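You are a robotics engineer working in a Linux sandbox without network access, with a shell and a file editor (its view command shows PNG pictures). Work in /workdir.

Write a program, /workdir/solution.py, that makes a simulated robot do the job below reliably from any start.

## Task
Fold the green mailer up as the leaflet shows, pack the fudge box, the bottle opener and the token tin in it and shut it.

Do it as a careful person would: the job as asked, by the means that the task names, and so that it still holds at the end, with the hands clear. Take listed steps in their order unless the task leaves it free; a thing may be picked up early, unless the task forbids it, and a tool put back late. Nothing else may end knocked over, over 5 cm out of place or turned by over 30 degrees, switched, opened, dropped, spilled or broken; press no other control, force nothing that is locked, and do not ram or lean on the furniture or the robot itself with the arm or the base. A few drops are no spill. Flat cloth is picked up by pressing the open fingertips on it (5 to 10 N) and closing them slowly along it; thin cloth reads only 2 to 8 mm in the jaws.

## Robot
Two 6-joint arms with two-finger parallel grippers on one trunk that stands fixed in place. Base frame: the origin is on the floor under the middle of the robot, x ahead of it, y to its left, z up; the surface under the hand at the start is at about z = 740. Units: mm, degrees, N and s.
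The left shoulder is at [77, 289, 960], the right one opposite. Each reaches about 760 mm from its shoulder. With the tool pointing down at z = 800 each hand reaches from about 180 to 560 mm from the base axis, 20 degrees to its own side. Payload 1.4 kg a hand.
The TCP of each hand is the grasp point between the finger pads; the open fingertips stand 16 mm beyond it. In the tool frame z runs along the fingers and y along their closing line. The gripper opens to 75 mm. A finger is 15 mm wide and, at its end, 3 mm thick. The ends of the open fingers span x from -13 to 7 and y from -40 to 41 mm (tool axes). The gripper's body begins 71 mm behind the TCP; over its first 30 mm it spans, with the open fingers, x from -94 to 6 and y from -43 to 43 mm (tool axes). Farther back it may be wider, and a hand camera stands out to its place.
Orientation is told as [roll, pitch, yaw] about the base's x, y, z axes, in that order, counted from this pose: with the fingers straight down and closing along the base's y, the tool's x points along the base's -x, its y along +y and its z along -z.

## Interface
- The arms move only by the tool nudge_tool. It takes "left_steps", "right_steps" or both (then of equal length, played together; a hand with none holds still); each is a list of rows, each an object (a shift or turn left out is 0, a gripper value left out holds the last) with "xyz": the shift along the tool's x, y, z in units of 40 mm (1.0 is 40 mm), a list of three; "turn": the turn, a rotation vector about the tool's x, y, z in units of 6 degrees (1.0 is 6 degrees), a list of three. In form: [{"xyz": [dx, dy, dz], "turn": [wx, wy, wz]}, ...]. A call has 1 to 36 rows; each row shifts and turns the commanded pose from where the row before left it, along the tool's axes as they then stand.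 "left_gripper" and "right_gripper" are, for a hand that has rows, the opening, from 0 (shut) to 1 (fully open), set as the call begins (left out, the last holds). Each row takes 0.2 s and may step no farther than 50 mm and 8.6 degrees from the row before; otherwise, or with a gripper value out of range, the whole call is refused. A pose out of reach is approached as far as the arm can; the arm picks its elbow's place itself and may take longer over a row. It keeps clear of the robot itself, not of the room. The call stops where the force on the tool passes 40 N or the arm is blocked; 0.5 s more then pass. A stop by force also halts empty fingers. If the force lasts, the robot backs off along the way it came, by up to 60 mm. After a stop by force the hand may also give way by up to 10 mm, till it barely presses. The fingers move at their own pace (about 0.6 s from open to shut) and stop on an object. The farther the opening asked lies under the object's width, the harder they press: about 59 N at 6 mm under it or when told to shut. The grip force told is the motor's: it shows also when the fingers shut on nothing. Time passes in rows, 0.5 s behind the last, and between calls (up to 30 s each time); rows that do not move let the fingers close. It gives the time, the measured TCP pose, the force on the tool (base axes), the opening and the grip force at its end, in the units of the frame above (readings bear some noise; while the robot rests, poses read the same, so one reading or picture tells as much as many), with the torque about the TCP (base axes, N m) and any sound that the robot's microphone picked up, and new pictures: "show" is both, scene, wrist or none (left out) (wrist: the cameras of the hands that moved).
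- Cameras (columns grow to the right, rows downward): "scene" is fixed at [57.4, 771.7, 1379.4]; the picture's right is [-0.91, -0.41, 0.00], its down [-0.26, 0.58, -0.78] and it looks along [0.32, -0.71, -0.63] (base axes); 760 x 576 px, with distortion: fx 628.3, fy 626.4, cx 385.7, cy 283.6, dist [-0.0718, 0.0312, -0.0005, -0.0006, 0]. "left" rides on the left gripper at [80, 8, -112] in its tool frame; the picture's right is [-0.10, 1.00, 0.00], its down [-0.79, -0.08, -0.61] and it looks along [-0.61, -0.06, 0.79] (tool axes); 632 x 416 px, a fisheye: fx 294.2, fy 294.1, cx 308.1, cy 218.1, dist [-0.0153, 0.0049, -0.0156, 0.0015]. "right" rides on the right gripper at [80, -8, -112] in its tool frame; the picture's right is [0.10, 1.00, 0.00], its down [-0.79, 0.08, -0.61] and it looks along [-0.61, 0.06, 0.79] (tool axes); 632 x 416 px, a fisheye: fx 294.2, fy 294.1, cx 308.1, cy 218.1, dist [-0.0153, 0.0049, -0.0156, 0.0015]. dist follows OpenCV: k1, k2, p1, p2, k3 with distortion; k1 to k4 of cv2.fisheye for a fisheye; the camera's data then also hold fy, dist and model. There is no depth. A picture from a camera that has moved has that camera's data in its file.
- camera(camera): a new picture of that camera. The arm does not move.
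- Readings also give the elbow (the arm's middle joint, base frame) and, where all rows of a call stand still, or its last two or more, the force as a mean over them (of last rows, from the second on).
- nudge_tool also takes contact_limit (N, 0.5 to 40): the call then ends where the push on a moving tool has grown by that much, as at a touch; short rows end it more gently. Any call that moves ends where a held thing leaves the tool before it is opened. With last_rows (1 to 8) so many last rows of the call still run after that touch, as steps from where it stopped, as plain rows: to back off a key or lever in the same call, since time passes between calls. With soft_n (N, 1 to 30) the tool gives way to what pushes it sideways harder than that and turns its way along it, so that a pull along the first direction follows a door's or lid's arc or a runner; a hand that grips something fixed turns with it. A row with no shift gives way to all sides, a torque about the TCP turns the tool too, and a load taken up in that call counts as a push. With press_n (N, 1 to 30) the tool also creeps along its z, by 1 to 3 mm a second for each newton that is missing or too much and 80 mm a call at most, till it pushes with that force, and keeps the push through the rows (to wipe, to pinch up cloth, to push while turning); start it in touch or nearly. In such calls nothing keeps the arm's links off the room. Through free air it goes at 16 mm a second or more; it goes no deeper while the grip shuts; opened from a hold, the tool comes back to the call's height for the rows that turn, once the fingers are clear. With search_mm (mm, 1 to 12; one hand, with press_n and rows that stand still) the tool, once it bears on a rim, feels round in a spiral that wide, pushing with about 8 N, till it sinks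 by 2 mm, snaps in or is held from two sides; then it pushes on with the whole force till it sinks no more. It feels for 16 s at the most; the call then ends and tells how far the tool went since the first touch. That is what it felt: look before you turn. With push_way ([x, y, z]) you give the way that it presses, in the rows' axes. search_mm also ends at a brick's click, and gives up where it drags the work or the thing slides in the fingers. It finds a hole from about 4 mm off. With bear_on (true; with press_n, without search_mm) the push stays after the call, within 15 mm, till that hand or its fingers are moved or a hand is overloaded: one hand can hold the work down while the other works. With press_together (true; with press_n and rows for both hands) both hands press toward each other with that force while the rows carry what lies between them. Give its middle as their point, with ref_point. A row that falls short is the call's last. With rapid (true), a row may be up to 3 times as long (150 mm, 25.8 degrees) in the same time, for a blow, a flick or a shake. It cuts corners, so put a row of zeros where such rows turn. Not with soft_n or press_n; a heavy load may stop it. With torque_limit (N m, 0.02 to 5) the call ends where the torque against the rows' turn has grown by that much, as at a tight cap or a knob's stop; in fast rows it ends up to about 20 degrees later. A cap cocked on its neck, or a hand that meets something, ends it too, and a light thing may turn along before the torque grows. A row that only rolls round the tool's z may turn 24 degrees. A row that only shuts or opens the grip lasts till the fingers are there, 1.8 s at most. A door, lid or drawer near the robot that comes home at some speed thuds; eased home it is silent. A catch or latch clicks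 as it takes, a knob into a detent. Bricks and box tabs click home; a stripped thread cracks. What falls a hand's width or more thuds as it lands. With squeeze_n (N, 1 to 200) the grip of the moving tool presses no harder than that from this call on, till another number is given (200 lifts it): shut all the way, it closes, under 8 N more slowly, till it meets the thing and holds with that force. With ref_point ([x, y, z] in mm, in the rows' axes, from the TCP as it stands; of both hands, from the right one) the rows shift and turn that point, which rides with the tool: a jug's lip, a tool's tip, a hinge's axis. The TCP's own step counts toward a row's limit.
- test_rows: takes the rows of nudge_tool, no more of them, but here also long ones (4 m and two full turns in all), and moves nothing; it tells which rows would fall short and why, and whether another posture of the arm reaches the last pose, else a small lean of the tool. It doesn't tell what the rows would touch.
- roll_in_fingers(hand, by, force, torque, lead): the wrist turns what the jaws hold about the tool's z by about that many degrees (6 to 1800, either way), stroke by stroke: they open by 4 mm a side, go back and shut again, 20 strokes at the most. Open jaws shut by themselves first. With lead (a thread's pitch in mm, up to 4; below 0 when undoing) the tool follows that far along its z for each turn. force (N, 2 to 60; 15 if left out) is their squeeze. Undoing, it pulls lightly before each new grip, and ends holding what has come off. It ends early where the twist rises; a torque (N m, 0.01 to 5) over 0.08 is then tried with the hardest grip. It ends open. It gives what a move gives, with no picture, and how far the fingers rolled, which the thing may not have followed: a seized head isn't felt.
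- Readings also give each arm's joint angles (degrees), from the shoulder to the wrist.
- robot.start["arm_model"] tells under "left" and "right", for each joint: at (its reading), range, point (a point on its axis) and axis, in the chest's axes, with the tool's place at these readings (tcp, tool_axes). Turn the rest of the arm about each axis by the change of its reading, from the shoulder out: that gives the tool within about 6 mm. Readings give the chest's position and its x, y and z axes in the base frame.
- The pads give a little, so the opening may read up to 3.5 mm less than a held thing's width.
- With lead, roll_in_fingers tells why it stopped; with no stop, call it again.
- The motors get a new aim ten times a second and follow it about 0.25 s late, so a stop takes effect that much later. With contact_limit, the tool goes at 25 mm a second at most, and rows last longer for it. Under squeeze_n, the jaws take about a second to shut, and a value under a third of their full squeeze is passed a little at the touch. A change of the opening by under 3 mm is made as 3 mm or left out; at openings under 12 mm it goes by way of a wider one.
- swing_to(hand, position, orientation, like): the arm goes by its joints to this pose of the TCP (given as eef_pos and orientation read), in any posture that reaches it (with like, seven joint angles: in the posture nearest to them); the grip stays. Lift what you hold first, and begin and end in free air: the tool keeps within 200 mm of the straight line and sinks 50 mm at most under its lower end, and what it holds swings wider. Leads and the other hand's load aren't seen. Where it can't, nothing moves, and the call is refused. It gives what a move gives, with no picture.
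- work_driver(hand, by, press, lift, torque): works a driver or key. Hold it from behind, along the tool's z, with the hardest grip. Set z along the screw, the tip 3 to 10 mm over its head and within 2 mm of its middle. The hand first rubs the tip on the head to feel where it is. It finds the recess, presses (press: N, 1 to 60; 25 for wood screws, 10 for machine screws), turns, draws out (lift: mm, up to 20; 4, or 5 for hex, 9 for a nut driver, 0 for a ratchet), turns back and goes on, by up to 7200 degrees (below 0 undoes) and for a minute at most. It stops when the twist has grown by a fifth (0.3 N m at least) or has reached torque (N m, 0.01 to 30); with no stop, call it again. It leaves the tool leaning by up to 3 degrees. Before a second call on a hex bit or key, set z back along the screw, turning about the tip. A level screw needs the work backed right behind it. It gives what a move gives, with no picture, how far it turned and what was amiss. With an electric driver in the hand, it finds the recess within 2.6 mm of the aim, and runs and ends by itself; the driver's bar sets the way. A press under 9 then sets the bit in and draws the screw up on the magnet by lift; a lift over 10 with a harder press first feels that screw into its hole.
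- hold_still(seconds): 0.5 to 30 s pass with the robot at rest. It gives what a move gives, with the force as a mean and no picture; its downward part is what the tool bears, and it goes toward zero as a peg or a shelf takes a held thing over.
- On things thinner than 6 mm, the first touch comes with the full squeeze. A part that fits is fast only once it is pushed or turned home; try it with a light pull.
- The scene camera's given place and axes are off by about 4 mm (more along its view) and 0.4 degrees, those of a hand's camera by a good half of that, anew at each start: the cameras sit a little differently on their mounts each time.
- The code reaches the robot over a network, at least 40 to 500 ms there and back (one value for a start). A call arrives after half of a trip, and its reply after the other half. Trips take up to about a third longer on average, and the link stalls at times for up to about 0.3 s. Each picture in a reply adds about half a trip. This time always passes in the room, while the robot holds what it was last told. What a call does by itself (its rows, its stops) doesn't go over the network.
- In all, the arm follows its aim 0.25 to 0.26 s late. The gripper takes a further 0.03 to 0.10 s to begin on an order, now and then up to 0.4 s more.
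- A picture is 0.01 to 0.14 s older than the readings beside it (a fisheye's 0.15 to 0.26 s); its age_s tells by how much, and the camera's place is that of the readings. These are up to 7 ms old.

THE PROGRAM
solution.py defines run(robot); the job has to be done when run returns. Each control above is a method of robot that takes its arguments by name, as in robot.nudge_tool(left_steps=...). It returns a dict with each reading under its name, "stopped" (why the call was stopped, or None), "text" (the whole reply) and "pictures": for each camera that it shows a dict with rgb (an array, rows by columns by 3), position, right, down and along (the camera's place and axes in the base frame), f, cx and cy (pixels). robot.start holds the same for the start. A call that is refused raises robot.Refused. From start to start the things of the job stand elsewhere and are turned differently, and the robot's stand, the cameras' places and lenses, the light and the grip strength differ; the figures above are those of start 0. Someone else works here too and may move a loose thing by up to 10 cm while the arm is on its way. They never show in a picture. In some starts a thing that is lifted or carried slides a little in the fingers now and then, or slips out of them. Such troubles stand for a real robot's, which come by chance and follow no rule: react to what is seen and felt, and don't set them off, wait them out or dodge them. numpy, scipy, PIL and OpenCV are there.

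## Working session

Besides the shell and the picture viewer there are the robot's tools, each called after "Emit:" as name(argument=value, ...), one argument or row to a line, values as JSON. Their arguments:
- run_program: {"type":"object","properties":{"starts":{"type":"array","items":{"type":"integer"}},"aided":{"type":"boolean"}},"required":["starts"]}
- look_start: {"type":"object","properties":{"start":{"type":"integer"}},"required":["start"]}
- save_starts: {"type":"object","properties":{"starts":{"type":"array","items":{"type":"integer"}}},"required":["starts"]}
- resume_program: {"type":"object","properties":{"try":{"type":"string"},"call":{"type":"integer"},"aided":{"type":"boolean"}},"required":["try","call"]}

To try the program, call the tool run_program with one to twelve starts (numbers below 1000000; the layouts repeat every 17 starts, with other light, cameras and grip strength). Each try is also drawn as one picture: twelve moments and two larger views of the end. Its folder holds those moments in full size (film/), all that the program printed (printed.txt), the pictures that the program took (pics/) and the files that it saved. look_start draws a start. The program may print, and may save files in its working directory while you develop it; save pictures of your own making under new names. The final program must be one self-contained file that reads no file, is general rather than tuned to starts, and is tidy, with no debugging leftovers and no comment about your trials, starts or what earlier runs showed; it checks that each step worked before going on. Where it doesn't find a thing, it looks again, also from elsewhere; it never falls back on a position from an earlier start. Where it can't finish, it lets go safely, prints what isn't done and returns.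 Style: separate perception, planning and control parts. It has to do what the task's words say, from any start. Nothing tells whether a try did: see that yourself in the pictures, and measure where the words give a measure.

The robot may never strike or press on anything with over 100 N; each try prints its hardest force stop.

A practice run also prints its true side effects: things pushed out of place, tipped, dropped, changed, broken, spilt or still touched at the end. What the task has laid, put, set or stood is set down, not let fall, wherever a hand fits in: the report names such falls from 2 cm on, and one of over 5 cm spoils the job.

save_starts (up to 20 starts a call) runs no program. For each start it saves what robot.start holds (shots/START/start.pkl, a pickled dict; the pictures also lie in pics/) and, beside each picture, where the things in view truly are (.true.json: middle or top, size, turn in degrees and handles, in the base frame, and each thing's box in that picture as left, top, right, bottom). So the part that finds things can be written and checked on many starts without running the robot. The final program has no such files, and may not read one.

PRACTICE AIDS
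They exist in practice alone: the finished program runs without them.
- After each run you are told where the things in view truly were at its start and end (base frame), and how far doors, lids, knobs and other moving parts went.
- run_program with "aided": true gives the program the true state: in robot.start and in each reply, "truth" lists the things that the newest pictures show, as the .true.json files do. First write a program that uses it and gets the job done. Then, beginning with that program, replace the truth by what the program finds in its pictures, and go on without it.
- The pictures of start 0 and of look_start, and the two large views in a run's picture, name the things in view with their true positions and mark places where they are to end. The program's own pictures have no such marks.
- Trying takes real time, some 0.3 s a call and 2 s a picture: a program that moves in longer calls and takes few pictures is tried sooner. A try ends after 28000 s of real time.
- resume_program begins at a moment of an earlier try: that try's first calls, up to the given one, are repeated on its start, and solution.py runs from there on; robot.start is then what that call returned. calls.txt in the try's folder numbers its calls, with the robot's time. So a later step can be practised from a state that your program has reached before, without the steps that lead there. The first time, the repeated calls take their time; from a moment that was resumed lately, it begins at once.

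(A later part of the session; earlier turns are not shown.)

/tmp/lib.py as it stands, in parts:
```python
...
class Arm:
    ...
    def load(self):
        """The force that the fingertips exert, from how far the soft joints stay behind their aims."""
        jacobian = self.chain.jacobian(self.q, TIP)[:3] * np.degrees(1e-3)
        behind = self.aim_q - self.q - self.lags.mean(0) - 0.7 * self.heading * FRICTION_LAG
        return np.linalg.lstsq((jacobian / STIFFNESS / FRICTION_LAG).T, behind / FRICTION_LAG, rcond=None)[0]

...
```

```bash
cd /workdir; for s in 47 36 41; do echo "### $s"; grep -E "ERR|override|TROUBLE|==|item err|SURVEY" runs/048_start$s/log.txt | cut -c1-160 ; done
```

```text
### 47
SURVEY [352.0, 193.5] -71.42 gauge [1.0, -2.1, 0.6] {'near': 200.0, 'far': 676.0, 'right': -504.0, 'left': 720.0}
   item err fudge box [1.2, 0.9, 0.4] z 748.0 tilt 0
   item err bottle opener [-2.6, 1.0, -0.6] z 748.0 tilt 0
   item err token tin [2.1, -2.0, 67.4] z 748.0 tilt 0
== 00 clear the space 112.0
   item err bottle opener [-1.8, 0.4, -0.6] z 748.0 tilt 0
   ERR [-1.4, 0.4, 0.1] {}
   item err token tin [1.1, 2.0, 67.4] z 748.0 tilt 0
   ERR [-0.8, 0.1, 0.2] {}
   item err token tin [2.3, 1.5, 70.4] z 748.0 tilt 0
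   ERR [-1.0, -0.3, 0.1] {}
== 01 turn the blank 191.4
   ERR [-1.2, 0.4, -0.7] {}
   ERR [-2.4, -0.7, -0.0] {}
   ERR [-1.1, -1.0, 0.2] {}
== 02 loosen the front wall 265.4
   ERR [-0.8, -1.1, 0.2] {}
== 03 loosen the tuck 303.4
   ERR [-1.3, 1.0, 0.3] {}
   ERR [-0.9, 0.3, 0.2] {}
== 04 raise the back wall 369.3
   ERR [-2.0, 0.4, -0.8] {'lid': [-11, -6], 'Lw': [-4, 0]}
== 05 raise the front wall 407.4
   ERR [-1.8, 0.1, -0.6] {'back': [97, 93], 'lid': [-12, -6], 'Lw': [-8, 0]}
== 06 turn the mailer 442.3
   ERR [-1.8, 0.5, 0.1] {}
== 07 fold the right ears 465.5
   ERR [-0.8, -0.0, -0.1] {'Rbe': [83, 80]}
== 08 fold the left ears 510.9
   ERR [-0.5, -0.2, 0.2] {'Lfe': [46, 83]}
   ERR [-0.8, -0.9, 0.2] {'Lfe': [80, 86]}
   ERR [-0.5, 0.2, 0.4] {'Lfe': [356, 87]}
### 36
SURVEY [470.5, 85.5] 176.17 gauge [-9.2, -4.0, 0.2] {'near': 232.0, 'far': 740.0, 'right': -608.0, 'left': 696.0}
   item err fudge box [2.6, -0.9, 179.8] z 748.0 tilt 0
   item err bottle opener [-2.8, -2.6, 3.8] z 748.0 tilt 0
   item err token tin [-2.4, 1.9, -48.2] z 748.0 tilt 0
== 00 clear the space 98.9
   item err bottle opener [-1.8, -0.6, -0.2] z 748.0 tilt 0
   ERR [-0.7, -0.4, -0.1] {}
   item err fudge box [1.3, 0.9, 179.8] z 748.0 tilt 0
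   ERR [-0.6, 0.1, 0.0] {}
   item err token tin [-0.4, -0.1, -48.2] z 748.0 tilt 0
   ERR [-0.0, 0.2, -0.1] {}
== 01 turn the blank 174.3
   ERR [-0.8, 0.5, -0.3] {}
   ERR [-1.4, -0.4, -0.4] {}
   ERR [-1.4, 1.4, -0.3] {}
   ERR [-2.3, 0.7, -0.5] {}
   ERR [-1.3, -0.4, -0.1] {}
== 02 loosen the front wall 281.5
   ERR [-0.7, -1.1, -0.4] {}
== 03 loosen the tuck 315.8
   ERR [-0.2, 1.0, -0.0] {}
   ERR [-0.2, 0.5, 0.0] {}
== 04 raise the back wall 371.5
   ERR [-2.4, 1.1, -0.6] {}
== 05 raise the front wall 405.6
   ERR [-2.0, 1.1, -0.4] {}
== 06 turn the mailer 435.4
TROUBLE the left hand cannot reach [ 375. -111.  842.]
   ERR [-2.2, 0.7, -0.3] {}
TROUBLE the left hand cannot reach [ 375. -112.  842.]
   ERR [-1.8, 0.9, -0.3] {}
TROUBLE the left hand cannot reach [ 375. -112.  842.]
   ERR [-2.3, 1.0, -0.4] {}
### 41
SURVEY [506.0, -52.6] 41.9 gauge [3.1, -3.7, -0.1] {'near': 296.0, 'far': 772.0, 'right': -656.0, 'left': 680.0}
   item err fudge box [-0.5, -0.7, -178.9] z 748.0 tilt 0
   item err bottle opener [-3.4, -7.2, 0.1] z 748.0 tilt 0
   item err token tin [0.5, -0.6, 107.1] z 748.0 tilt 0
== 00 clear the space 109.8
   item err token tin [-1.5, 0.4, 107.1] z 748.0 tilt 0
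   ERR [-0.3, 0.4, 0.1] {}
   item err fudge box [-0.4, 0.3, 179.1] z 748.0 tilt 0
   ERR [-0.8, -0.5, 0.0] {}
== 01 turn the blank 171.8
   ERR [-1.4, -0.2, -0.3] {}
   ERR [-1.1, -0.4, -0.3] {}
== 02 loosen the front wall 219.8
   ERR [-0.3, -0.6, -0.3] {'front': [16, 19]}
== 03 loosen the tuck 256.1
   ERR [0.0, 0.8, 0.1] {'tuck': [21, 24]}
== 04 raise the back wall 297.2
   ERR [-1.1, -0.7, -0.1] {}
== 05 raise the front wall 334.8
TROUBLE stopped in row 1 (right hand): the force on the tool passed its limit at 40 N (the readings are from after the stop); the commanded pose is now the meas
   ERR [-0.2, 0.6, -0.0] {}
== 06 turn the mailer 373.7
   ERR [-1.3, 0.5, 0.6] {}
== 07 fold the right ears 396.8
   ERR [0.9, 0.1, 0.3] {'Rfe': [55, 83], 'Rbe': [82, 78]}
== 08 fold the left ears 441.0
   ERR [-0.0, -0.6, -0.6] {'Lfe': [355, 80], 'Rbe': [82, 78]}
   ERR [1.5, -0.4, -0.6] {'Lfe': [88, 84]}
   ERR [0.9, -0.9, -0.4] {'Rbe': [81, 78]}
```

```bash
cd /workdir; ./lg2 048_start46 "M,front,back,lid,ear" | sed -n '/== 02/,$p' | cut -c1-210 | head -120
```

```text
== 02 loosen the front wall 221.9
231.7 landed [32.7 -89.6 2.2] lag [-2.7 0.5 -0.8] w 74.6 F [5 8] M=[373 -3 741 -3 0]
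232.8 gathered [32.6 -88.8 2.1] lag [-2.7 -0.3 -0.7] w 67.3 F [5 9] 
240.7 shut [33.3 -89 0.6] lag [-3.3 0.3 0.8] w 67.3 F [5 21] 
242.4 tilted [33.6 -84.7 17.5] lag [-3.6 -0.6 -0.2] w 62.4 F [5 15] M=[373 -2 742 -3 0]
244.5 again [33.6 -95.3 2.9] lag [-3.6 2.6 -0.3] w 74.9 F [3 16] 
STOP stopped in row 1 (right hand): the force on the tool passed its limit at 40 N (the readings are from after the stop); the commanded pose is now the measured one []
TROUBLE stopped in row 1 (right hand): the force on the tool passed its limit at 40 N (the readings are from after the stop); the commanded pose is now the measured one
fit 0 [462 442]
254.1 SEEN [369.8 -3] -3.8 front:1 cpu 0.3
   ERR [1.4 -0.9 -0.8] {}
263.9 landed [31 -87.4 2.2] lag [-1 -1.7 -0.8] w 74.9 F [0 9] M=[373 -1 741 -3 0] front=1.7
265.2 gathered [31.3 -87.9 2.2] lag [-1.4 -1.2 -0.8] w 67.3 F [0 9] M=[373 -2 742 -3 0] front=1.6
273.1 shut [32.2 -87.8 0.6] lag [-2.2 -0.1 0.8] w 67 F [0 21] M=[373 -1 742 -3 0]
274.8 tilted [32.2 -84.2 17.9] lag [-2.2 -0.3 -0.6] w 63.7 F [0 16] M=[373 -1 741 -3 0] front=31.7
276.9 again [32.1 -93.8 3] lag [-2.1 2 -0.4] w 74.6 F [0 16] front=9.6
279.3 shut [32.5 -90.2 2.6] lag [-2.5 2.3 0] w 62.7 F [0 20] M=[373 -2 742 -3 0] front=10.0
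281.4 tilted [32.9 -81.6 24.1] lag [-2.9 0.8 -0.9] w 60.7 F [0 13] M=[373 -2 741 -3 0] front=49.7
284.4 pinched [30.7 -107.6 79.4] lag [-0.7 1.8 3.8] w 74.9 F [0 6] M=[372 -3 742 -3 0] front=20.1
fit 0.01 [462 447]
287.1 SEEN [368.4 -5.5] -3.9 front:18 cpu 0.4
   ERR [1 -1.4 -1] {}
== 03 loosen the tuck 287.1
296.3 landed [0 263.5 4.5] lag [-0 -0.6 -3.1] w 74.9 F [10 2] 
297.8 gathered [0.1 263.1 4.5] lag [-0.1 -0.2 -3.1] w 65.3 F [9 2] M=[372 0 742 -3 0]
305.7 shut [0.6 264.1 3.5] lag [-0.6 -1 -2] w 65.3 F [21 2] 
307.4 tilted [0.6 259.8 18.5] lag [-0.6 -0.1 -1.7] w 60.1 F [19 1] M=[372 -1 742 -3 0]
309.5 again [0.4 272.9 5.3] lag [-0.4 -4.8 -2.7] w 74.9 F [16 1] 
311.9 shut [0.3 266.2 4.9] lag [-0.3 -3.1 -2.3] w 61.1 F [17 1] M=[372 0 742 -3 0]
314 tilted [0.9 255.8 23.6] lag [-0.9 0.4 -1] w 58.7 F [17 1] 
317.1 pinched [-3 278.7 84.6] lag [3 2.5 -2] w 74.9 F [6 1] M=[372 -1 742 -3 0]
fit 0 [471 452]
320 SEEN [368.4 -2.6] -3.6 tuck:18 cpu 0.4
   ERR [1 -0.5 -0.6] {}
== 04 raise the back wall 320.0
330.1 under [0.5 277.1 4.7] lag [-0.5 4.9 0.3] w 0 F [6 23] M=[372 0 741 -3 0]
334.2 raised [1 170 185.5] lag [-1 -5.4 2.9] w 0 F [6 23] back=44.8 lid=13.2
336.9 slid [5.4 82.8 78.8] lag [-5.4 6.1 -12.5] w 0 F [4 22] back=68.6 front=20 lid=29.8
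338.8 pushed [9.3 13.5 47.5] lag [-9.3 8.6 -9.3] w 0 F [11 24] L back ear=-3.1 R back ear=-3.1 back=136.9 lid=10.3
340.6 drive 0 0 [8.6 8.5 42.2] lag [-8.6 7.3 -10] w 0 F [9 24] L back ear=-18.8 R back ear=-18.8 back=143.7 lid=1.9
341.6 drive 1.6 -0.9 [8.8 5.9 37.1] lag [-8.8 6.9 -9.6] w 0 F [19 25] L back ear=-29.2 R back ear=-29.2 back=148.1 lid=-4.7
342.7 drive 3.5 -1.7 [8.2 1.3 26] lag [-8.2 9 -3.5] w 0 F [18 25] L back ear=-68.3 R back ear=-68.3 back=159.2 lid=-21.7
343.8 drive 3.4 -2.6 [8.1 1.2 24.8] lag [-8.1 9.1 -2.3] w 0 F [17 25] L back ear=-75 M=[372 1 741 -3 0] R back ear=-75 back=160.3 lid=-23.4
344.9 drive 2.8 -3 [7.9 1.2 24.7] lag [-7.9 9.1 -2.2] w 0 F [17 23] L back ear=-75.5 R back ear=-75.5 back=160.4 lid=-23.5
346.1 drive 2.1 -3 [8.1 1.3 24.6] lag [-8.1 9 -2.1] w 0 F [18 23] L back ear=-75.9 R back ear=-75.9 back=160.5 lid=-23.6
348.6 pushed [0.9 78.2 52.1] lag [-0.9 2.8 -3.5] w 0 F [3 24] L back ear=-40.4 R back ear=-40.4 back=94.1 front=20.0
fit 0.02 [406 443]
354.4 SEEN [366.9 -2] -3.3 back:95 lid:-3 tuck:19 Lbe:-42 Rbe:-42 cpu 0.3
   ERR [-0.6 -0.9 -0.3] {'lid': [-3 0]}
== 05 raise the front wall 354.4
363 drive 0 0 [29.4 -115 15.5] lag [0.6 -3 -4.5] w 0 F [23 6] M=[371 1 742 -4 0] back=93.4 front=26.0
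364.4 drive -0.5 0.1 [32.9 -108.7 28.7] lag [-2.9 0.7 -3.7] w 0 F [24 9] M=[370 1 742 -5 0] front=39.6
365.9 drive -0.3 -0.2 [33.6 -90.1 45.7] lag [-3.6 7.1 -6.7] w 0 F [23 11] M=[369 0 742 -6 0] front=63.5
367.4 drive 0.9 -0.6 [31.9 -42.4 52.9] lag [-1.9 -6.6 -4.9] w 0 F [22 9] M=[369 0 743 -6 1] back=91.9 front=109.2
369.5 drive 0.1 -0.8 [36.9 -25.3 36.8] lag [-6.9 -1.6 5.2] w 0 F [22 5] M=[365 -2 742 -10 0] back=90.2 front=134.3
371 drive -0.5 -1.5 [36.2 -21.3 34.3] lag [-6.3 1.2 0.8] w 0 F [23 8] L front ear=-4.2 M=[365 -2 741 -10 0] R front ear=-4.2 front=139.0
372.1 drive 0 0 [38.1 -19.4 31.3] lag [-8.1 3.6 0.9] w 0 F [22 18] L front ear=-9.2 R front ear=-9.2 front=142.0
373.2 drive 0.5 -0.8 [37.3 -17.8 28.3] lag [-7.3 5 -0.8] w 0 F [23 20] L front ear=-17 R front ear=-17 front=145.2
374.5 drive 1.8 -1.5 [36.5 -16.2 25.4] lag [-6.5 5.8 -2.9] w 0 F [23 27] L front ear=-25.5 R front ear=-25.5 front=148.6
375.6 drive 3.8 -2.2 [36.3 -15.2 24.1] lag [-6.3 4.8 -1.6] w 0 F [23 25] L front ear=-32.3 R front ear=-32.3 front=150.6
376.6 drive 5.1 -2.8 [36.1 -14.7 22.3] lag [-6.1 4.3 0.2] w 0 F [23 25] L front ear=-41.1 R front ear=-41.1 front=152.9
377.8 drive 5.7 -3 [35.9 -13.3 19.7] lag [-5.9 3 2.8] w 0 F [24 23] L front ear=-53.8 R front ear=-53.8 front=156.4
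379.8 pushed [30.5 -80 46.4] lag [-0.5 -1 2.2] w 0 F [22 4] L front ear=-28.2 M=[370 -1 741 -6 0] R front ear=-28.2 back=89.8 front=90.1
fit 0.01 [437 432]
385.3 SEEN [365.3 -2.8] -6.9 front:89 Lfe:-27 Rfe:-25 cpu 0.4
   ERR [-0.1 -0.7 -0.9] {'lid': [-5 0]}
== 06 turn the mailer 385.3
394.9 gripped [47.9 -60.9 45.2] lag [-2.9 0.9 -3.2] w 2.6 F [3 5] L front ear=-28.1 M=[370 -3 741 -7 0] R front ear=-28.1 back=89.6 front=89.8
fit 0.02 [528 476]
407.6 SEEN [393.2 -1.1] -90.2 front:88 back:89 lid:-1 cpu 0.3
   ERR [0.8 1 -0.2] {}
== 07 fold the right ears 407.6
423.2 back ear 50 [126.2 19.7 8.9] lag [0.1 14 9.3] w 0 F [24 5] M=[397 -1 741 -90 0] R back ear=61.7 back=87 front=87.4
425.3 back ear over [65.1 31 26] lag [6.8 -4.8 -7.5] w 0 F [23 4] R back ear=38.9 back=86.3
429 held 
431 let go [182.1 17.2 62.4] lag [1.4 -5.8 0.7] w 0 F [23 5] R back ear=27 back=82.5
434.9 front ear 50 [124.1 -33.8 17.4] lag [2.2 0.2 0.7] w 0 F [25 4] L back ear=-40.3 R front ear=49.7 front=91.5
436.8 front ear over [66.2 -29.6 21.7] lag [5.7 3.5 -3.2] w 0 F [24 4] R front ear=142.5 front=81.3
440.5 held R front ear=143.1 front=81.0
442.8 let go [183.8 -6.1 62.8] lag [-0.4 -5.3 0.3] w 0 F [24 3] M=[398 -1 741 -90 0] R front ear=81.9
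fit 0.02 [445 479]
449.2 SEEN [394.4 -1.9] -90.2 front:82 back:83 Rfe:67 Rbe:27 cpu 0.4
   ERR [1 0.1 -0.2] {'Rfe': [67 82]}
464.7 back ear 50 [123.8 23.4 12.4] lag [2.6 10.3 5.8] w 0 F [24 5] R back ear=61.9 R front ear=81.8
466.8 back ear over [63.6 33.9 25.7] lag [8.3 -7.8 -7.2] w 0 F [24 4] R back ear=37.3 R front ear=107.6 back=82.4 front=80.0
470.5 held R back ear=37.2 R front ear=107.8
472.5 let go [183.6 17.4 62.6] lag [-0.1 -6 0.5] w 0 F [24 5] R back ear=25.6 R front ear=81.9 back=81.6 front=79.9
476.3 front ear 50 [123.8 -17 25.5] lag [2.5 -16.6 -7.3] w 0 F [24 4] L back ear=-40.2
478.2 front ear over [64.6 -27.8 23.7] lag [7.3 1.6 -5.2] w 0 F [24 4] M=[399 -1 741 -90 0] R front ear=140.9
481.9 held L back ear=-40.1 R front ear=141.3
484 let go [182.1 -3.3 63.6] lag [1.4 -8.2 -0.5] w 0 F [24 3] R front ear=83.2 front=79.8
fit 0.02 [450 493]
490.4 SEEN [395 -2.2] -90.2 front:81 back:81 Rfe:68 Rbe:26 cpu 0.4
   ERR [0.6 -0.2 -0.3] {'Rfe': [68 83]}
505.8 back ear 50 [122.7 15.1 9.1] lag [3.6 18.5 9.1] w 0 F [24 5] M=[400 -2 741 -90 0] R back ear=35.7 R front ear=83.1 front=79.9
507.9 back ear over [64.7 32.2 26.4] lag [7.2 -6.1 -7.9] w 0 F [25 4] R back ear=35.4 R front ear=107.4 front=79.5
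511.6 held R front ear=107.7 front=79.6
513.5 let go [184.1 17.7 62.6] lag [-0.7 -6.2 0.5] w 0 F [27 4] R back ear=25.5 R front ear=83.2 back=81.5 front=79.5
517.3 front ear 50 [122.9 -19.4 20.8] lag [3.4 -14.2 -2.6] w 0 F [26 5] L back ear=-39.9
519.2 front ear over [67 -28 20.6] lag [4.9 1.9 -2.1] w 0 F [23 4] R front ear=140.3
522.9 held R front ear=141.3
525 let go [185.5 -4 62.1] lag [-2 -7.5 1] w 0 F [25 3] R front ear=83.5
fit 0.02 [469 488]
531.4 SEEN [396.6 -2.4] -90.4 front:81 back:81 Rfe:63 Rbe:27 cpu 0.5
   ERR [1.2 0.6 -0.5] {'Rfe': [63 83]}
FAILED 07 fold the right ears it did not work
```

```bash
cd /workdir; for s in 47 41; do ./lg2 048_start$s "M,front,back,lid,ear" | sed -n '/== 06/,$p' | grep -v "^fit\|held" | cut -c1-190 | head -38; done
```

```text
== 06 turn the mailer 442.3
452.9 gripped [43.3 -59.9 43.7] lag [1.7 -0.1 -1.7] w 2.6 F [3 5] M=[415 1 741 -9 0] back=92.3 front=89.5
465.5 SEEN [403.2 -0.5] -89.3 front:90 back:92 cpu 0.5
   ERR [-1.8 0.5 0.1] {}
== 07 fold the right ears 465.5
483.1 back ear 50 [124.9 19.9 9.3] lag [1.4 13.8 8.9] w 0 F [23 5] M=[404 -3 741 -90 0] R back ear=61.3 back=91.5 front=88.5
485.6 back ear over [67.3 25.3 19] lag [4.5 0.9 -0.5] w 0 F [24 5] L back ear=-40.2 R back ear=137.4 back=84.4
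491.6 let go [185.2 17.9 63.1] lag [-1.7 -6.5 -0] w 0 F [24 4] R back ear=79.7
495.8 front ear 50 [127 -30.4 19.8] lag [-0.7 -3.2 -1.6] w 0 F [24 4] R front ear=50.9 front=89.9
497.9 front ear over [66.9 -29.4 20] lag [5 3.3 -1.6] w 0 F [23 4] L front ear=-35.4 R front ear=142.2 front=84.6
504 let go [183.1 -3.1 62.4] lag [0.3 -8.4 0.7] w 0 F [23 2] R front ear=82 front=84.3
510.9 SEEN [404.2 -1] -89.5 front:85 back:84 Rfe:80 Rbe:83 cpu 0.4
   ERR [-0.8 -0 -0.1] {'Rbe': [83 80]}
== 08 fold the left ears 510.9
528.2 back ear 50 [124.9 19.8 12.3] lag [1.4 13.9 5.9] w 0 F [6 26] L back ear=62.2 M=[405 -3 741 -90 0] R front ear=81.9 back=85.8
530.5 back ear over [63.3 32.2 29.1] lag [8.6 -6 -10.6] w 0 F [4 25] L back ear=39.7 back=84.9 lid=-6.3
536.5 let go [184 19.6 66.2] lag [-0.5 -8.2 -3.1] w 0 F [3 25] L back ear=28.5 back=82.3
540.9 front ear 50 [125.5 -31.6 20.8] lag [0.8 -2.1 -2.6] w 0 F [5 25] L front ear=48.9 front=89.9
542.9 front ear over [66.4 -29.5 22.1] lag [5.5 3.4 -3.6] w 0 F [4 25] L front ear=143.3 front=83.8
549.1 let go [183.3 -3 64.7] lag [0.2 -8.5 -1.6] w 0 F [2 24] L front ear=82.8 front=83.6
555.9 SEEN [405.5 -1.2] -89.2 front:86 back:83 Lfe:46 Lbe:28 cpu 0.4
   ERR [-0.5 -0.2 0.2] {'Lfe': [46 83]}
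573.3 back ear 50 [124.2 18.1 12.7] lag [2.1 15.5 5.5] w 0 F [5 26] L back ear=64.8 M=[406 -2 741 -90 0]
575.6 back ear over [64.8 31.3 27.3] lag [7 -5.1 -8.8] w 0 F [5 25] L back ear=39 L front ear=83.2 back=81.6 front=82.7
581.6 let go [183.1 19 67.3] lag [0.4 -7.6 -4.2] w 0 F [4 25] L back ear=28.6 L front ear=66.2 back=80.7 front=83.3
585.8 front ear 50 [123.2 -20.9 25.3] lag [3.1 -12.7 -7.1] w 0 F [4 25] 
587.9 front ear over [65.8 -29.9 23.1] lag [6 3.8 -4.6] w 0 F [5 24] L front ear=144.1 front=83.1
594 let go [183.4 -3 66.3] lag [0 -8.4 -3.2] w 0 F [2 26] L front ear=85.8 front=83.0
600.8 SEEN [406.2 -0.8] -89.2 front:89 back:81 Lfe:80 Lbe:28 cpu 0.8
   ERR [-0.8 -0.9 0.2] {'Lfe': [80 86]}
618.6 back ear 50 [124 16 11.1] lag [2.3 17.6 7.1] w 0 F [5 25] L back ear=65.1 M=[407 -2 741 -90 0]
620.9 back ear over [62.7 32 30.8] lag [9.2 -5.9 -12.4] w 0 F [4 25] L back ear=38.9 L front ear=85.9 back=78.5 front=82.6
626.8 let go [184.3 19.9 69.2] lag [-0.8 -8.4 -6.1] w 0 F [3 25] L back ear=28.5 L front ear=69.1 back=78.2 front=83.6
631.3 front ear 50 [124.1 -24.6 24.3] lag [2.2 -9.1 -6.1] w 0 F [4 25] R front ear=81.8
633.4 front ear over [65.8 -29.9 23.1] lag [6.1 3.8 -4.6] w 0 F [5 25] L front ear=144.9 front=82.9
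639.6 let go [184.2 -2.5 65.6] lag [-0.7 -8.9 -2.5] w 0 F [2 25] L front ear=86.6 front=82.8
646.4 SEEN [407.5 0.3] -89 front:82 back:79 Lfe:356 Lbe:28 cpu 0.8
   ERR [-0.5 0.2 0.4] {'Lfe': [356 87]}
== 06 turn the mailer 373.7
384.1 gripped [47.6 -57.4 38.9] lag [-2.6 -2.6 3.1] w 2.5 F [4 2] L front ear=-22 M=[428 -18 741 -4 0] R front ear=-22 back=85.3 front=89.8 lid=-10.6
396.8 SEEN [399.8 -0.9] -89.6 front:89 cpu 0.3
   ERR [-1.3 0.5 0.6] {}
== 07 fold the right ears 396.8
413.9 back ear 50 [125 21.6 10] lag [1.4 12.1 8.2] w 0 F [25 5] M=[398 3 741 -90 0] R back ear=60.5 back=89.2 front=89.0
416.1 back ear over [66.8 26.4 22.5] lag [5.1 -0.2 -4] w 0 F [25 5] L back ear=-40.6 R back ear=136.3 R front ear=-22.3 back=81.6 front=85.5
422 let go [186.3 19.9 64.6] lag [-2.9 -8.5 -1.5] w 0 F [27 4] R back ear=78.3
426.1 front ear 50 [125.5 -34.3 19.4] lag [0.8 0.6 -1.2] w 0 F [25 6] L back ear=-40.4 R front ear=46.6 front=93.0
428.2 front ear over [65 -29.9 22.5] lag [6.8 3.8 -4] w 0 F [25 4] R front ear=143.5 front=82.0
434.3 let go [183.7 -1.6 61.8] lag [-0.3 -9.8 1.3] w 0 F [26 3] R front ear=82.8 front=81.8
441 SEEN [403 -1.3] -89.8 front:82 back:82 Rfe:55 Rbe:82 cpu 0.3
   ERR [0.9 0.1 0.3] {'Rfe': [55 83] 'Rbe': [82 78]}
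== 08 fold the left ears 441.0
458.1 back ear 50 [125.7 19.4 9.5] lag [0.6 14.2 8.7] w 0 F [5 23] L back ear=59.9 M=[399 3 741 -90 0] back=84.9
460.3 back ear over [61.7 32.9 28.9] lag [10.2 -6.8 -10.4] w 0 F [4 24] L back ear=37.2 L front ear=-21.9 R back ear=78.2 back=84.7 lid=-11.2
466.2 let go [185.3 21.8 66.9] lag [-1.8 -10.3 -3.8] w 0 F [3 26] L back ear=24.5 back=81.6
470.4 front ear 50 [125.2 -32.5 18.9] lag [1.1 -1.1 -0.7] w 0 F [5 24] L front ear=50.2 front=89.2
472.4 front ear over [64.9 -27.2 21.7] lag [7 1.1 -3.2] w 0 F [4 23] L front ear=139.5 front=82.6
478.5 let go [182.6 0.4 63.7] lag [0.9 -11.9 -0.6] w 0 F [3 23] L front ear=80.4 front=82.5
485.2 SEEN [403.1 -2] -89.8 front:84 back:82 Lfe:355 Lbe:24 cpu 1.2
   ERR [-0 -0.6 -0.6] {'Lfe': [355 80] 'Rbe': [82 78]}
503.2 back ear 50 [123.6 16.7 8.8] lag [2.7 16.9 9.4] w 0 F [4 23] L back ear=35.7 M=[400 3 741 -89 0] R front ear=82.7
505.4 back ear over [64.6 32.6 25.3] lag [7.3 -6.5 -6.9] w 0 F [4 23] L back ear=31.9 L front ear=106.6 front=81.4
511.3 let go [186.3 19.5 63] lag [-2.9 -8 0.1] w 0 F [3 24] L back ear=24.4 L front ear=80.4 back=81.2
515.5 front ear 50 [124.9 -18.5 25.4] lag [1.4 -15.1 -7.1] w 0 F [4 25] 
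517.5 front ear over [65.9 -30 20.3] lag [6 3.9 -1.8] w 0 F [5 23] L front ear=142.2 front=81.2
523.6 let go [184 -2.5 63.2] lag [-0.5 -9 -0.1] w 0 F [1 24] L front ear=84.3
530.4 SEEN [404.6 -1.8] -89.7 front:171 back:82 Lfe:88 Lbe:24 cpu 0.4
   ERR [1.5 -0.4 -0.6] {'Lfe': [88 84]}
547.6 back ear 50 [121.8 18.5 10.6] lag [4.5 15.1 7.6] w 0 F [6 24] L back ear=34.1 M=[401 3 741 -89 0]
549.9 back ear over [64.1 31.7 22.6] lag [7.7 -5.6 -4.1] w 0 F [5 24] L back ear=32 L front ear=107.1 front=80.6
556 let go [184.1 21 63.5] lag [-0.7 -9.6 -0.4] w 0 F [5 25] L back ear=24.3 L front ear=84.3 R back ear=78.1 back=80.7
560.1 front ear 50 [123.3 -22.6 23.5] lag [3 -11 -5.3] w 0 F [4 24] 
562.2 front ear over [65 -29.8 19.4] lag [6.9 3.7 -1] w 0 F [5 23] L front ear=142.2 front=80.5
568.3 let go [184.2 -2.6 63.4] lag [-0.7 -8.9 -0.3] w 0 F [3 23] L front ear=85.2 front=80.4
575 SEEN [405 -2.3] -89.6 front:173 back:82 Lfe:83 Lbe:22 cpu 0.3
   ERR [0.9 -0.9 -0.4] {'Rbe': [81 78]}
```

```bash
cd /workdir; ./lg2 048_start36 "M,front,back,lid,ear" | sed -n '/== 04/,$p' | grep -v "^fit\|held" | cut -c1-190 | head -50; ls runs/048_start46/film
```

```text
== 04 raise the back wall 371.5
381.7 under [2.3 280.1 2.4] lag [-2.3 1.9 2.6] w 0 F [7 22] M=[433 2 741 -3 0]
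385.8 raised [-3 171.6 185.2] lag [3 -7 3.2] w 0 F [8 22] back=43.1 lid=13.5
388.4 slid [-0.4 85.5 77.7] lag [0.4 3.4 -11.3] w 0 F [4 20] back=63.3 front=17.6 lid=38.5
390.5 pushed [2.3 11.7 47.9] lag [-2.3 10.4 -9.7] w 0 F [11 21] L back ear=-3.4 R back ear=-3.4 back=136.7 lid=7.1
392.1 drive 0 0 [1.7 6.3 43] lag [-1.7 9.5 -10.8] w 0 F [10 19] L back ear=-18.7 R back ear=-18.7 back=143.7 lid=-3.3
393.2 drive 1.3 -0.2 [2.5 3.5 37.1] lag [-2.5 9.3 -9.6] w 0 F [20 20] L back ear=-29.4 R back ear=-29.4 back=148.1 lid=-9.9
394.3 drive 2.8 -0.4 [2.1 -1.5 26] lag [-2.1 11.8 -3.5] w 0 F [20 19] L back ear=-69.3 R back ear=-69.3 back=159.4 lid=-27
395.3 drive 2.2 -0.6 [1.9 -1.4 25.3] lag [-1.9 11.7 -2.8] w 0 F [18 20] L back ear=-74.7 R back ear=-74.7 back=160.3 lid=-28.3
396.4 drive 1.3 -0.8 [1.8 -1.3 25.3] lag [-1.8 11.7 -2.7] w 0 F [18 19] L back ear=-75.2 R back ear=-75.2 lid=-28.4
397.4 drive 0.5 -1 [1.6 -1.2 25.3] lag [-1.6 11.6 -2.7] w 0 F [18 20] L back ear=-75.4 R back ear=-75.4 back=160.4 lid=-28.5
399.9 pushed [-2.1 81.1 48.3] lag [2.1 -0.1 0.3] w 0 F [1 19] L back ear=-40 R back ear=-40 back=93.8
405.6 SEEN [422.5 -59.6] -5.5 back:90 lid:-1 tuck:21 Lbe:-41 Rbe:-41 cpu 0.2
   ERR [-2.4 1.1 -0.6] {}
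== 05 raise the front wall 405.6
413.9 drive 0 0 [31.3 -114.1 12.5] lag [-1.3 -3.9 -1.5] w 0 F [24 7] M=[434 -54 742 -6 0] back=89.1 front=22.1
415.2 drive -0.6 -0.1 [35.8 -109.9 24.9] lag [-5.8 1.9 0.1] w 0 F [25 7] M=[432 -54 742 -8 0] front=33.8
416.6 drive -0.3 -0.7 [35.4 -92.6 43.6] lag [-5.4 9.6 -4.6] w 0 F [24 11] front=57.5
418.1 drive 1.2 -1.2 [36.1 -37.8 53.1] lag [-6.1 -11.2 -5.1] w 0 F [24 9] M=[430 -55 743 -10 1] front=111.7
420.1 drive -0.2 -1.9 [36.5 -22.7 39.6] lag [-6.5 -4.3 2.4] w 0 F [24 4] M=[428 -56 742 -11 0] front=133.4
421.6 drive -0.9 -2.5 [36.2 -19.6 35.9] lag [-6.2 -0.4 -0.9] w 0 F [24 9] L front ear=-3.1 R front ear=-3.1 front=138.1
422.6 drive 0 0 [38 -16.1 33] lag [-8 0.3 -0.8] w 0 F [23 19] L front ear=-8.4 R front ear=-8.4 front=141.8
423.7 drive 0.3 -0.8 [37.4 -14.4 30] lag [-7.4 1.6 -2.5] w 0 F [23 22] L front ear=-16.5 R front ear=-16.5 front=145.1
424.7 drive 1.5 -1.5 [36.8 -13.1 26.9] lag [-6.8 2.7 -4.4] w 0 F [24 29] L back ear=-39.9 L front ear=-24.3 R front ear=-24.3 front=148.3
425.8 drive 3.5 -2.2 [36.6 -11.7 25.2] lag [-6.6 1.4 -2.7] w 0 F [25 28] L front ear=-31.6 R front ear=-31.6 front=150.5
426.8 drive 4.7 -2.9 [36.4 -11.3 23.6] lag [-6.4 0.9 -1.1] w 0 F [25 28] L front ear=-40.4 R front ear=-40.4 front=152.8
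427.9 drive 5.3 -3 [36.4 -10 21.2] lag [-6.4 -0.3 1.3] w 0 F [24 24] L front ear=-53.4 R front ear=-53.4 front=156.4
430 pushed [29.9 -81.3 47.1] lag [0.1 0.2 1.5] w 0 F [23 5] L front ear=-28 M=[436 -54 741 -5 0] R front ear=-28 back=89 front=89.6
435.4 SEEN [425 -55.5] -5.3 front:91 Lfe:-29 Rfe:-27 cpu 0.2
   ERR [-2 1.1 -0.4] {}
== 06 turn the mailer 435.4
TROUBLE the left hand cannot reach [ 375. -111.  842.]
437.4 SEEN [424.8 -55.9] -5.2 front:91 cpu 0.3
   ERR [-2.2 0.7 -0.3] {}
TROUBLE the left hand cannot reach [ 375. -112.  842.]
439.4 SEEN [425.1 -55.8] -5.1 front:91 cpu 0.3
   ERR [-1.8 0.9 -0.3] {}
TROUBLE the left hand cannot reach [ 375. -112.  842.]
441.4 SEEN [424.7 -55.7] -5.2 front:91 cpu 0.3
   ERR [-2.3 1 -0.4] {}
FAILED 06 turn the mailer it did not work
00_0s.png
01_24s.png
02_55s.png
03_82s.png
04_109s.png
05_139s.png
06_187s.png
07_235s.png
08_292s.png
09_362s.png
10_449s.png
11_532s.png
```

```bash
cd /workdir; grep -h "back ear 50\|back ear over" runs/03[0-9]*/log.txt | cut -c1-150 | head -20; grep TXT runs/048_start46/log.txt | cut -c1-170 | awk '{$2="";print}' | sort | uniq -c | sort -rn | head; cat src/b_kin.py
```

```text
309.2 back ear over [61.0, 18.7, 10.7] lag [9.9, 9.4, 0.4] load [-1.4, 4.0, -0.8] w 0.0 M=[395.0, 3.0, 741.0, -89.0, 0] R back ear=117.1 back=60.2 fro
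353.1 back ear over [67.8, 32.8, 14.4] lag [3.1, -4.7, -3.3] load [-2.0, 1.4, -1.3] w 0.0 L back ear=20.7 M=[409.0, 12.0, 741.0, -81.0, 0] R back ear=
308.4 back ear 50 [123.9, 25.3, 18.1] lag [2.1, 11.9, 7.3] load [-3.8, 4.9, -1.8] w 0.0 M=[394.0, 3.0, 741.0, -89.0, 0] R back ear=59.6 back=77.9 fron
310.6 back ear over [61.5, 33.9, 37.1] lag [10.4, -3.7, -10.2] load [-2.7, 3.1, -2.5] w 0.0 M=[394.0, 3.0, 741.0, -89.0, 0] R back ear=141.2 back=73.8
348.9 back ear 50 [125.8, 24.6, 18.7] lag [0.2, 12.7, 6.7] load [-4.8, 5.4, -1.8] w 0.0 L back ear=59.5 M=[395.0, 4.0, 741.0, -89.0, 0] R back ear=81.
351.1 back ear over [65.4, 31.3, 30.3] lag [6.5, -1.0, -3.4] load [-2.2, 2.5, 0.1] w 0.0 L back ear=137.1 M=[396.0, 4.0, 741.0, -89.0, 0] R back ear=8
311.1 back ear 50 [124.9, 20.9, 10.8] lag [1.4, 12.7, 7.3] load [-4.2, 5.1, -2.7] w 0.0 L front ear=-35.7 M=[395.0, 0.0, 741.0, -90.0, 0] R back ear=5
313.4 back ear over [65.8, 28.7, 24.3] lag [6.1, -2.6, -5.8] load [-2.7, 2.9, -2.2] w 0.0 L back ear=-38.1 L front ear=-35.7 M=[395.0, 0.0, 741.0, -90
352.1 back ear 50 [126.0, 21.4, 12.6] lag [0.3, 12.3, 5.6] load [-4.5, 5.7, -1.4] w 0.0 L back ear=59.2 L front ear=-35.6 M=[396.0, 1.0, 741.0, -90.0,
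354.4 back ear over [65.7, 29.4, 23.2] lag [6.2, -3.2, -4.7] load [-1.8, 2.1, -1.2] w 0.0 L back ear=139.4 L front ear=-35.6 M=[396.0, 1.0, 741.0, -90


# ======================================================================
# Arm kinematics, and the model of how the true hand differs from its reading
# ======================================================================

JOINTS = [0, 1, 3, 4, 5, 6]
STIFFNESS = np.radians([80, 80, 80, 40, 10, 10])           # N m per degree
FRICTION_LAG = np.array([0.3, 1.25, 0.9, 0.7, 0.7, 0.55])  # degrees
BACKLASH = 0.14
MIDDLE_POSTURE = np.array([0.0, 40, 90, 50, 90, 0])
# joint zeros (6), base shift and turn (6), tool shift and turn (6), sag of joints 2 to 5 (4)
ERROR_SPREAD = np.array([1, 1, 1, 4, 1, 1, 15, 15, 8, 1, 1.5, 1, 2, 2, 2, .3, .3, .3, .05, .08, .3, .5])
ERROR_MEAN = np.concatenate([np.zeros(18), [0.03, 0.03, 0.5, 0.8]])


class Chain:
    """Forward and inverse kinematics of one arm; all methods take batches."""

    def __init__(self, model, chest):
        self.at = np.array(model["at"])[JOINTS]
        self.limits = np.array(model["range"])[JOINTS]
        self.points = np.array(model["point"])[JOINTS] + chest
        self.axes = unit(np.array(model["axis"])[JOINTS])
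        axes = Rotation.from_matrix(np.array(model["tool_axes"]).T).as_matrix()
        self.tool = frame(axes, np.array(model["tcp"]) + chest)

    def links(self, q):
        """The tool's pose, and a point and the axis of each joint."""
        turns = rot((q - self.at)[..., None] * self.axes)
        moves = frame(turns, self.points - (turns @ self.points[..., None])[..., 0])
        pose, points, axes = frame(origin=np.zeros(q.shape[:-1] + (3,))), [], []
        for i in range(6):
            points.append(pose[..., :3, :3] @ self.points[i] + pose[..., :3, 3])
            axes.append(pose[..., :3, :3] @ self.axes[i])
            pose = pose @ moves[..., i, :, :]
        return pose @ self.tool, np.stack(points, -2), np.stack(axes, -2)

    def read_pose(self, q):
        return self.links(q)[0]

    def jacobian(self, q, tool_point=(0, 0, 0)):
        """Shift (mm) and turn (degrees) per degree of each joint."""
        pose, points, axes = self.links(q)
        at = pose[..., :3, :3] @ np.asarray(tool_point, float) + pose[..., :3, 3]
        return np.swapaxes(np.concatenate([np.radians(np.cross(axes, at[..., None, :] - points)), axes], -1), -1, -2)

    def weight_torque(self, q):
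        pose, points, axes = self.links(q)
        hand = pose[..., :3, :3] @ np.array([-43.0, 0, -110]) + pose[..., :3, 3]
        masses = [(points[..., 1:3, :].mean(-2), 1.3, 1), (points[..., 2:4, :].mean(-2), 1.0, 2),
                  (points[..., 4, :], 0.4, 3), (hand, 1.0, 5)]
        return sum((np.cross(c[..., None, :] - points, [0, 0, -9.81e-3 * kg]) * axes).sum(-1) * (np.arange(6) <= last)
                   for c, kg, last in masses)

    def true_pose(self, q, errors):
        sag = self.weight_torque(q) * np.insert(errors[..., 18:22], [0, 4], 0, -1)
        base = frame(origin=errors[..., 6:9]) @ turn_about(self.points[0], errors[..., 9:12])
        return base @ self.read_pose(q + errors[..., :6] + sag) @ frame(rot(errors[..., 15:18]), errors[..., 12:15])

    def solve(self, poses, q, errors=None):
        """Joint angles for the poses (true ones, given errors), and by how many mm each is missed."""
        q = np.broadcast_to(q, poses.shape[:-2] + (6,)).copy()
        scale = np.array([1, 1, 1, 3, 3, 3.0])
        for _ in range(40):
            miss = gap(poses, self.read_pose(q) if errors is None else self.true_pose(q, errors)) * scale
            if np.abs(miss).max() < 0.03:
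                break
            j = self.jacobian(q) * scale[:, None]
            jt = np.swapaxes(j, -1, -2)
            step = np.linalg.solve(jt @ j + 0.01 * np.eye(6), jt @ miss[..., None])[..., 0]
            step /= np.maximum(1, np.abs(step).max(-1, keepdims=True) / 25)
            q = np.clip(q + step, self.limits[:, 0] + 2, self.limits[:, 1] - 2)
        return q, np.linalg.norm(miss, axis=-1)
```

View /workdir/runs/048_start46/film.png

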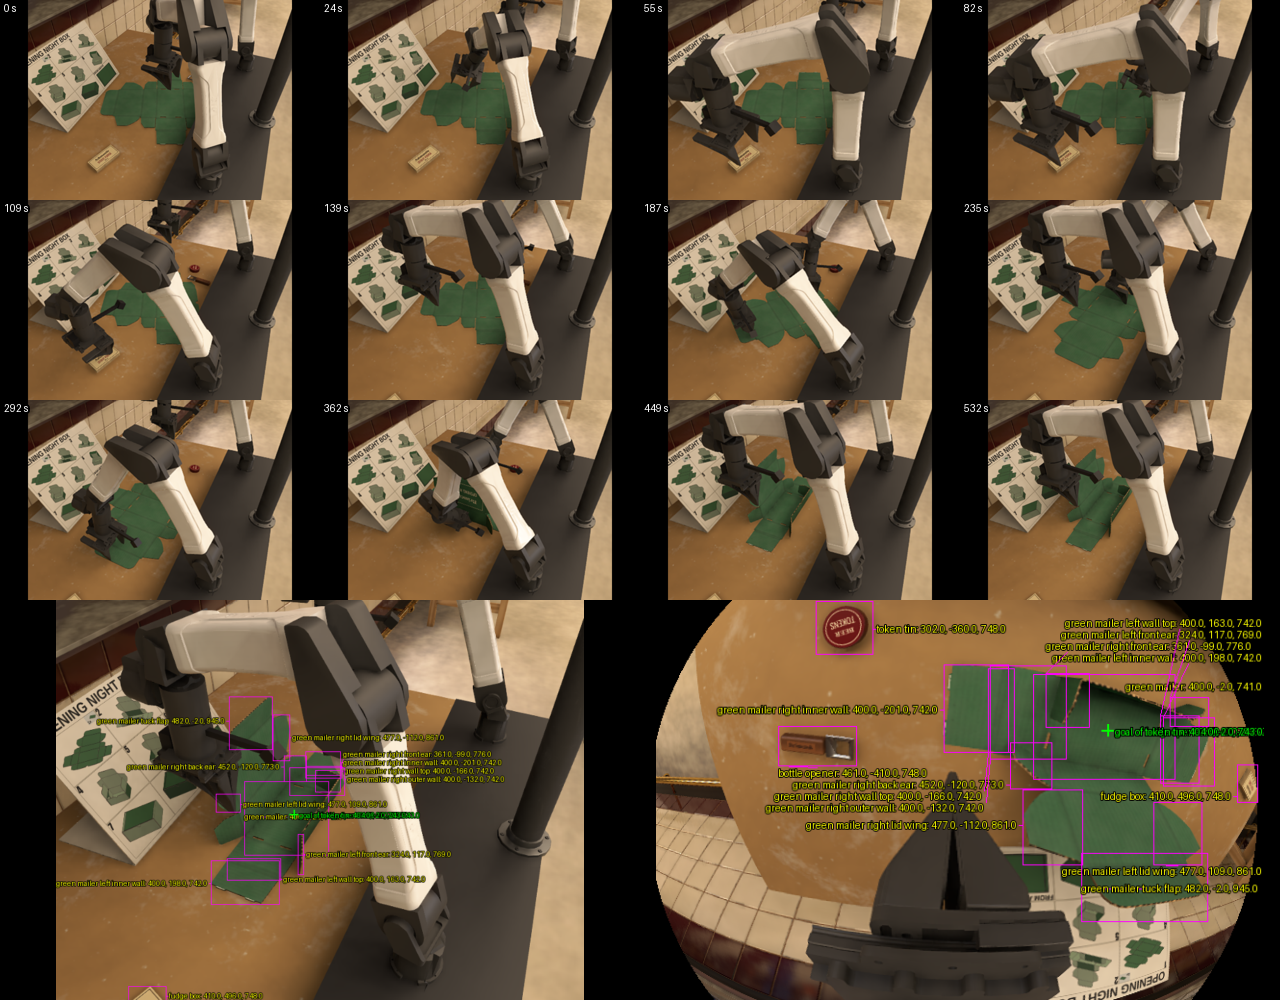

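```bash
cd /workdir; grep -n " 42[0-6]\.[0-9]" runs/048_start46/calls.txt | cut -c1-400 | head; cat dry.py | head -80; python3 - <<'E'
import pickle,numpy as np
S=pickle.load(open('runs/048_start46/07_fold_the_right_ears.pkl','rb'))
for a in S['arms']: print(np.round(a['lags'],2),a['chain']['limits'].tolist(),np.round(a['errors'],2))
E
```

```text
235:235 420.5 s nudge_tool
236:236 423.2 s nudge_tool
237:237 425.3 s nudge_tool
"""kinematic stand-in: checks syntax, reach and row limits of solution.py"""
import sys;sys.stderr=sys.stdout
import sys,os,pickle,runpy,numpy as np
D='/tmp/dry'+sys.argv[1];os.makedirs(D,exist_ok=True);os.chdir(D)
G=runpy.run_path('/workdir/solution.py');g=G['run'].__globals__
from scipy.spatial.transform import Rotation
p0=np.array([[-3,0,5,12],[-25,0,-35,25],[-43,25,-85,30],[-43,-25,-85,30],[-70,0,-85,28],[-43,0,-130,32],[85,8,-118,25],[30,0,-118,20],[-43,0,-166,35]],float)
RAD=np.r_[p0[:,3],35,30,35,36,45,45];NM=['tip','fing','bodyA','bodyB','bodyC','motor','cam','boom','j5','j5m','j5n','j4','fore1','fore2','fore3']
def sph(a,q):
    P,pts,ax=a.chain.links(q);c=g['apply'](P,p0[:,:3]*[1,1 if a.name=='left' else -1,1])
    j4,el=pts[3],pts[2];w=c[8];out=ax[4]*np.sign(ax[4]@(pts[4]-w))
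    return np.vstack([c,w+65*out,j4+50*out,j4,j4+.2*(el-j4),j4+.45*(el-j4),j4+.7*(el-j4)])
WARN=[]
sys.path.insert(0,'/workdir');from hull import hull,ball
def polydist(o,p):
    a=o[None];b=np.roll(o,-1,0)[None];p=p[:,None];t=np.clip(((p-a)*(b-a)).sum(-1)/((b-a)**2).sum(-1),0,1)
    d=np.linalg.norm(p-a-t[...,None]*(b-a),axis=-1).min(1)
    c=((a[...,1]>p[...,1])!=(b[...,1]>p[...,1]))&(p[...,0]<(b[...,0]-a[...,0])*(p[...,1]-a[...,1])/(b[...,1]-a[...,1]+1e-9)+a[...,0])
    return np.where(c.sum(1)%2,0,d)
import traceback
def where():
    F=[f for f in traceback.extract_stack() if 'solution' in f.filename][1:];c=lambda f:f.line.replace("self.","").replace("rig.","")
    F=[f for f in F if f.name not in("go_to","move","send","sweep","press","grip","travel","nudge_tool","settle","steer","drive","come_down","lift")]
    return F[-1].name+':'+c(F[-1])[:48]
class Robot:
    class Refused(Exception): pass
    def __init__(s,n):
        s.start=pickle.load(open(f'/workdir/shots/{n}/start.pkl','rb'));s.r=dict(s.start);s.n=0
        s.a={h:g['Arm'](h,s.start) for h in('left','right')}
    def sync(s,rig):
        for a in rig.arms: s.a[a.name].aim=a.aim;s.a[a.name].q=a.q
    def nudge_tool(s,**k):
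        s.n+=1;T={};Q={'left':[],'right':[]}
        for h,a in s.a.items():
            rows=k.get(h+'_steps',[]);assert len(rows)<=36;T[h]=[] if rows else [sph(a,a.q)]
            for row in rows:
                d=np.array(row.get('xyz',[0,0,0]))*40;w=np.array(row.get('turn',[0,0,0]))*6
                assert np.linalg.norm(d)<=50 and np.linalg.norm(w)<=8.6,(d,w)
                a.aim=a.aim@g['frame'](g['rot'](w),d);q=a.chain.solve(a.aim,a.q)[0];f=g['FRICTION_LAG'];a.q=np.clip(a.q,q-f,q+f);T[h].append(sph(a,a.q));Q[h].append(a.q)
            P=a.chain.read_pose(a.q);s.r[h+'_eef_pos']=P[:3,3];s.r[h+'_orientation']=Rotation.from_matrix(P[:3,:3]@g['DOWN']).as_euler('xyz',degrees=True)
            s.r[h+'_joint angles']=np.insert(a.q,2,0)
            if h+'_gripper' in k:
                s.r[h+'_gripper_width']=75*k[h+'_gripper'];f=sys._getframe()
                while f and f.f_code.co_name!='take_up': f=f.f_back
                if f and k[h+'_gripper']==0: s.r[h+'_gripper_width']=f.f_locals['item'].grip_width
        d=np.linalg.norm(np.array(T['left'])[:,:,None]-np.array(T['right'])[:,None],axis=-1)-RAD[:,None]-RAD
        if d.min()<22: i=np.unravel_index(d.argmin(),d.shape);WARN.append(f"{where()}: {d.min():.0f} {NM[i[1]]}-{NM[i[2]]}")
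        for h in T:
            c=np.array(T[h])[...,:3];d=np.linalg.norm(np.maximum(0,np.maximum(c-[163,440,855],[-200,-440,815]-c)),axis=-1)-RAD
            if d.min()<22: WARN.append(f"{where()}: stand {d.min():.0f} {h} {NM[d.min(0).argmin()]}")
            J=g.get('JOB')
            if J and J.table and Q[h]:
                c=np.array(T[h])[...,:3];d=(LAY['table']['far']-c[...,0])*.87+(c[...,2]-740)*.5-RAD;d[np.abs(c[...,1]-50)>300]=99
                if d.min()<15: WARN.append(f"{where()}: leaflet {d.min():.0f} {h} {NM[d.min(0).argmin()]}")
            if J and J.angles['back']>5 and Q[h]:
                a=s.a[h];H=hull(s.r[h+'_gripper_width'],1 if h=='left' else -1);PP=g['panel_poses'](J.angles)
                err=J.rig.left.errors if h=='left' else J.rig.right.errors
                qs=np.array(Q[h]);qs=np.vstack([qs,(qs[1:]+qs[:-1])/2]);TP=a.chain.true_pose(qs,err);best={}
                C={k:np.einsum('nij,pj->npi',TP[:,:3,:3],v)+TP[:,None,:3,3] for k,v in H.items()}
                off=TP[:,:3,3]-a.chain.read_pose(qs)[:,:3,3];S=np.array([sph(a,q) for q in qs])+off[:,None]
                for i in range(9,14): C[NM[i]]=S[:,i,None]+ball((0,0,0),RAD[i])
                for n in J.__dict__.get('avoid',('lid','tuck',('wing',1),('wing',-1))):
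                    for kk,c in C.items():
                        if kk=='tip': continue
                        L=g['apply'](np.linalg.inv(J.box@PP[n]),c.reshape(-1,3));L=L[np.abs(L[:,2])<15]
                        if len(L):
                            d=np.hypot(L[:,2]-1.3,polydist(np.array(g['PANELS'][n][3]),L[:,:2])).min()
                            if d<10 and d<best.get(n,(99,))[0]: best[n]=(d,kk)
                if best: WARN.append(f"{where()}: {h} "+' '.join(f'{n}:{k}={d:.0f}' for n,(d,k) in best.items()))
                z=min((c[...,2].min()-740,k) for k,c in C.items() if k!='tip')
                if z[0]<4: WARN.append(f"{where()}: {h} table {z[1]}={z[0]:.0f}")
        s.r['t']+=.7+.2*max(len(k.get(h+'_steps',[])) for h in s.a);return dict(s.r)
    def camera(s,camera):
        import cv2
        a=s.a[camera];pic=dict(s.start['pictures'][camera]);v=g['View'](pic);v.pose=a.chain.true_pose(a.q,g['ERROR_MEAN'])@a.mount;J=g['JOB'];ap=g['apply']
        im=np.empty(v.rgb.shape,np.uint8);im[:]=(120,103,90)
        def poly(P,o,z,c):
            p=g['outline_points'](o,8);cv2.fillPoly(im,[np.int32(v.project(ap(P,np.c_[p,np.full(len(p),z)]))[0]*8)],c,cv2.LINE_8,3)
        t=LAY['table'];poly(g['flat_pose'](0,0,0),[(t['near'],t['right']),(t['far'],t['right']),(t['far'],t['left']),(t['near'],t['left'])],0,(150,100,55))
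        M=J.box if J.table else g['flat_pose'](*LAY['green mailer'])
[[-0.26 -0.82 -0.89 -0.89 -0.61 -0.41]
 [ 0.17  1.25  0.76  0.74  0.67  0.91]] [[-148.0, 173.0], [-88.0, 118.0], [2.0, 175.0], [-88.0, 88.0], [2.0, 178.0], [-118.0, 118.0]] [ 0.18  0.45  0.04 -1.3  -0.34  1.38 -5.5   1.57  2.43  0.28 -0.65 -0.18
  0.39  0.69 -1.1  -0.04 -0.18 -0.14  0.03  0.02  0.31  0.11]
[[-0.19 -0.8  -1.12 -0.71 -0.61 -0.33]
 [ 0.29  0.9   0.52  0.77  0.66  0.5 ]] [[-148.0, 173.0], [-88.0, 118.0], [2.0, 175.0], [-88.0, 88.0], [2.0, 178.0], [-118.0, 118.0]] [-0.07  0.    1.11  1.32 -0.62 -0.25  5.51 -1.57 -0.81 -0.16 -1.4  -0.07
 -0.79 -0.69  1.3  -0.12 -0.05 -0.01  0.04  0.02  0.21  0.76]
```

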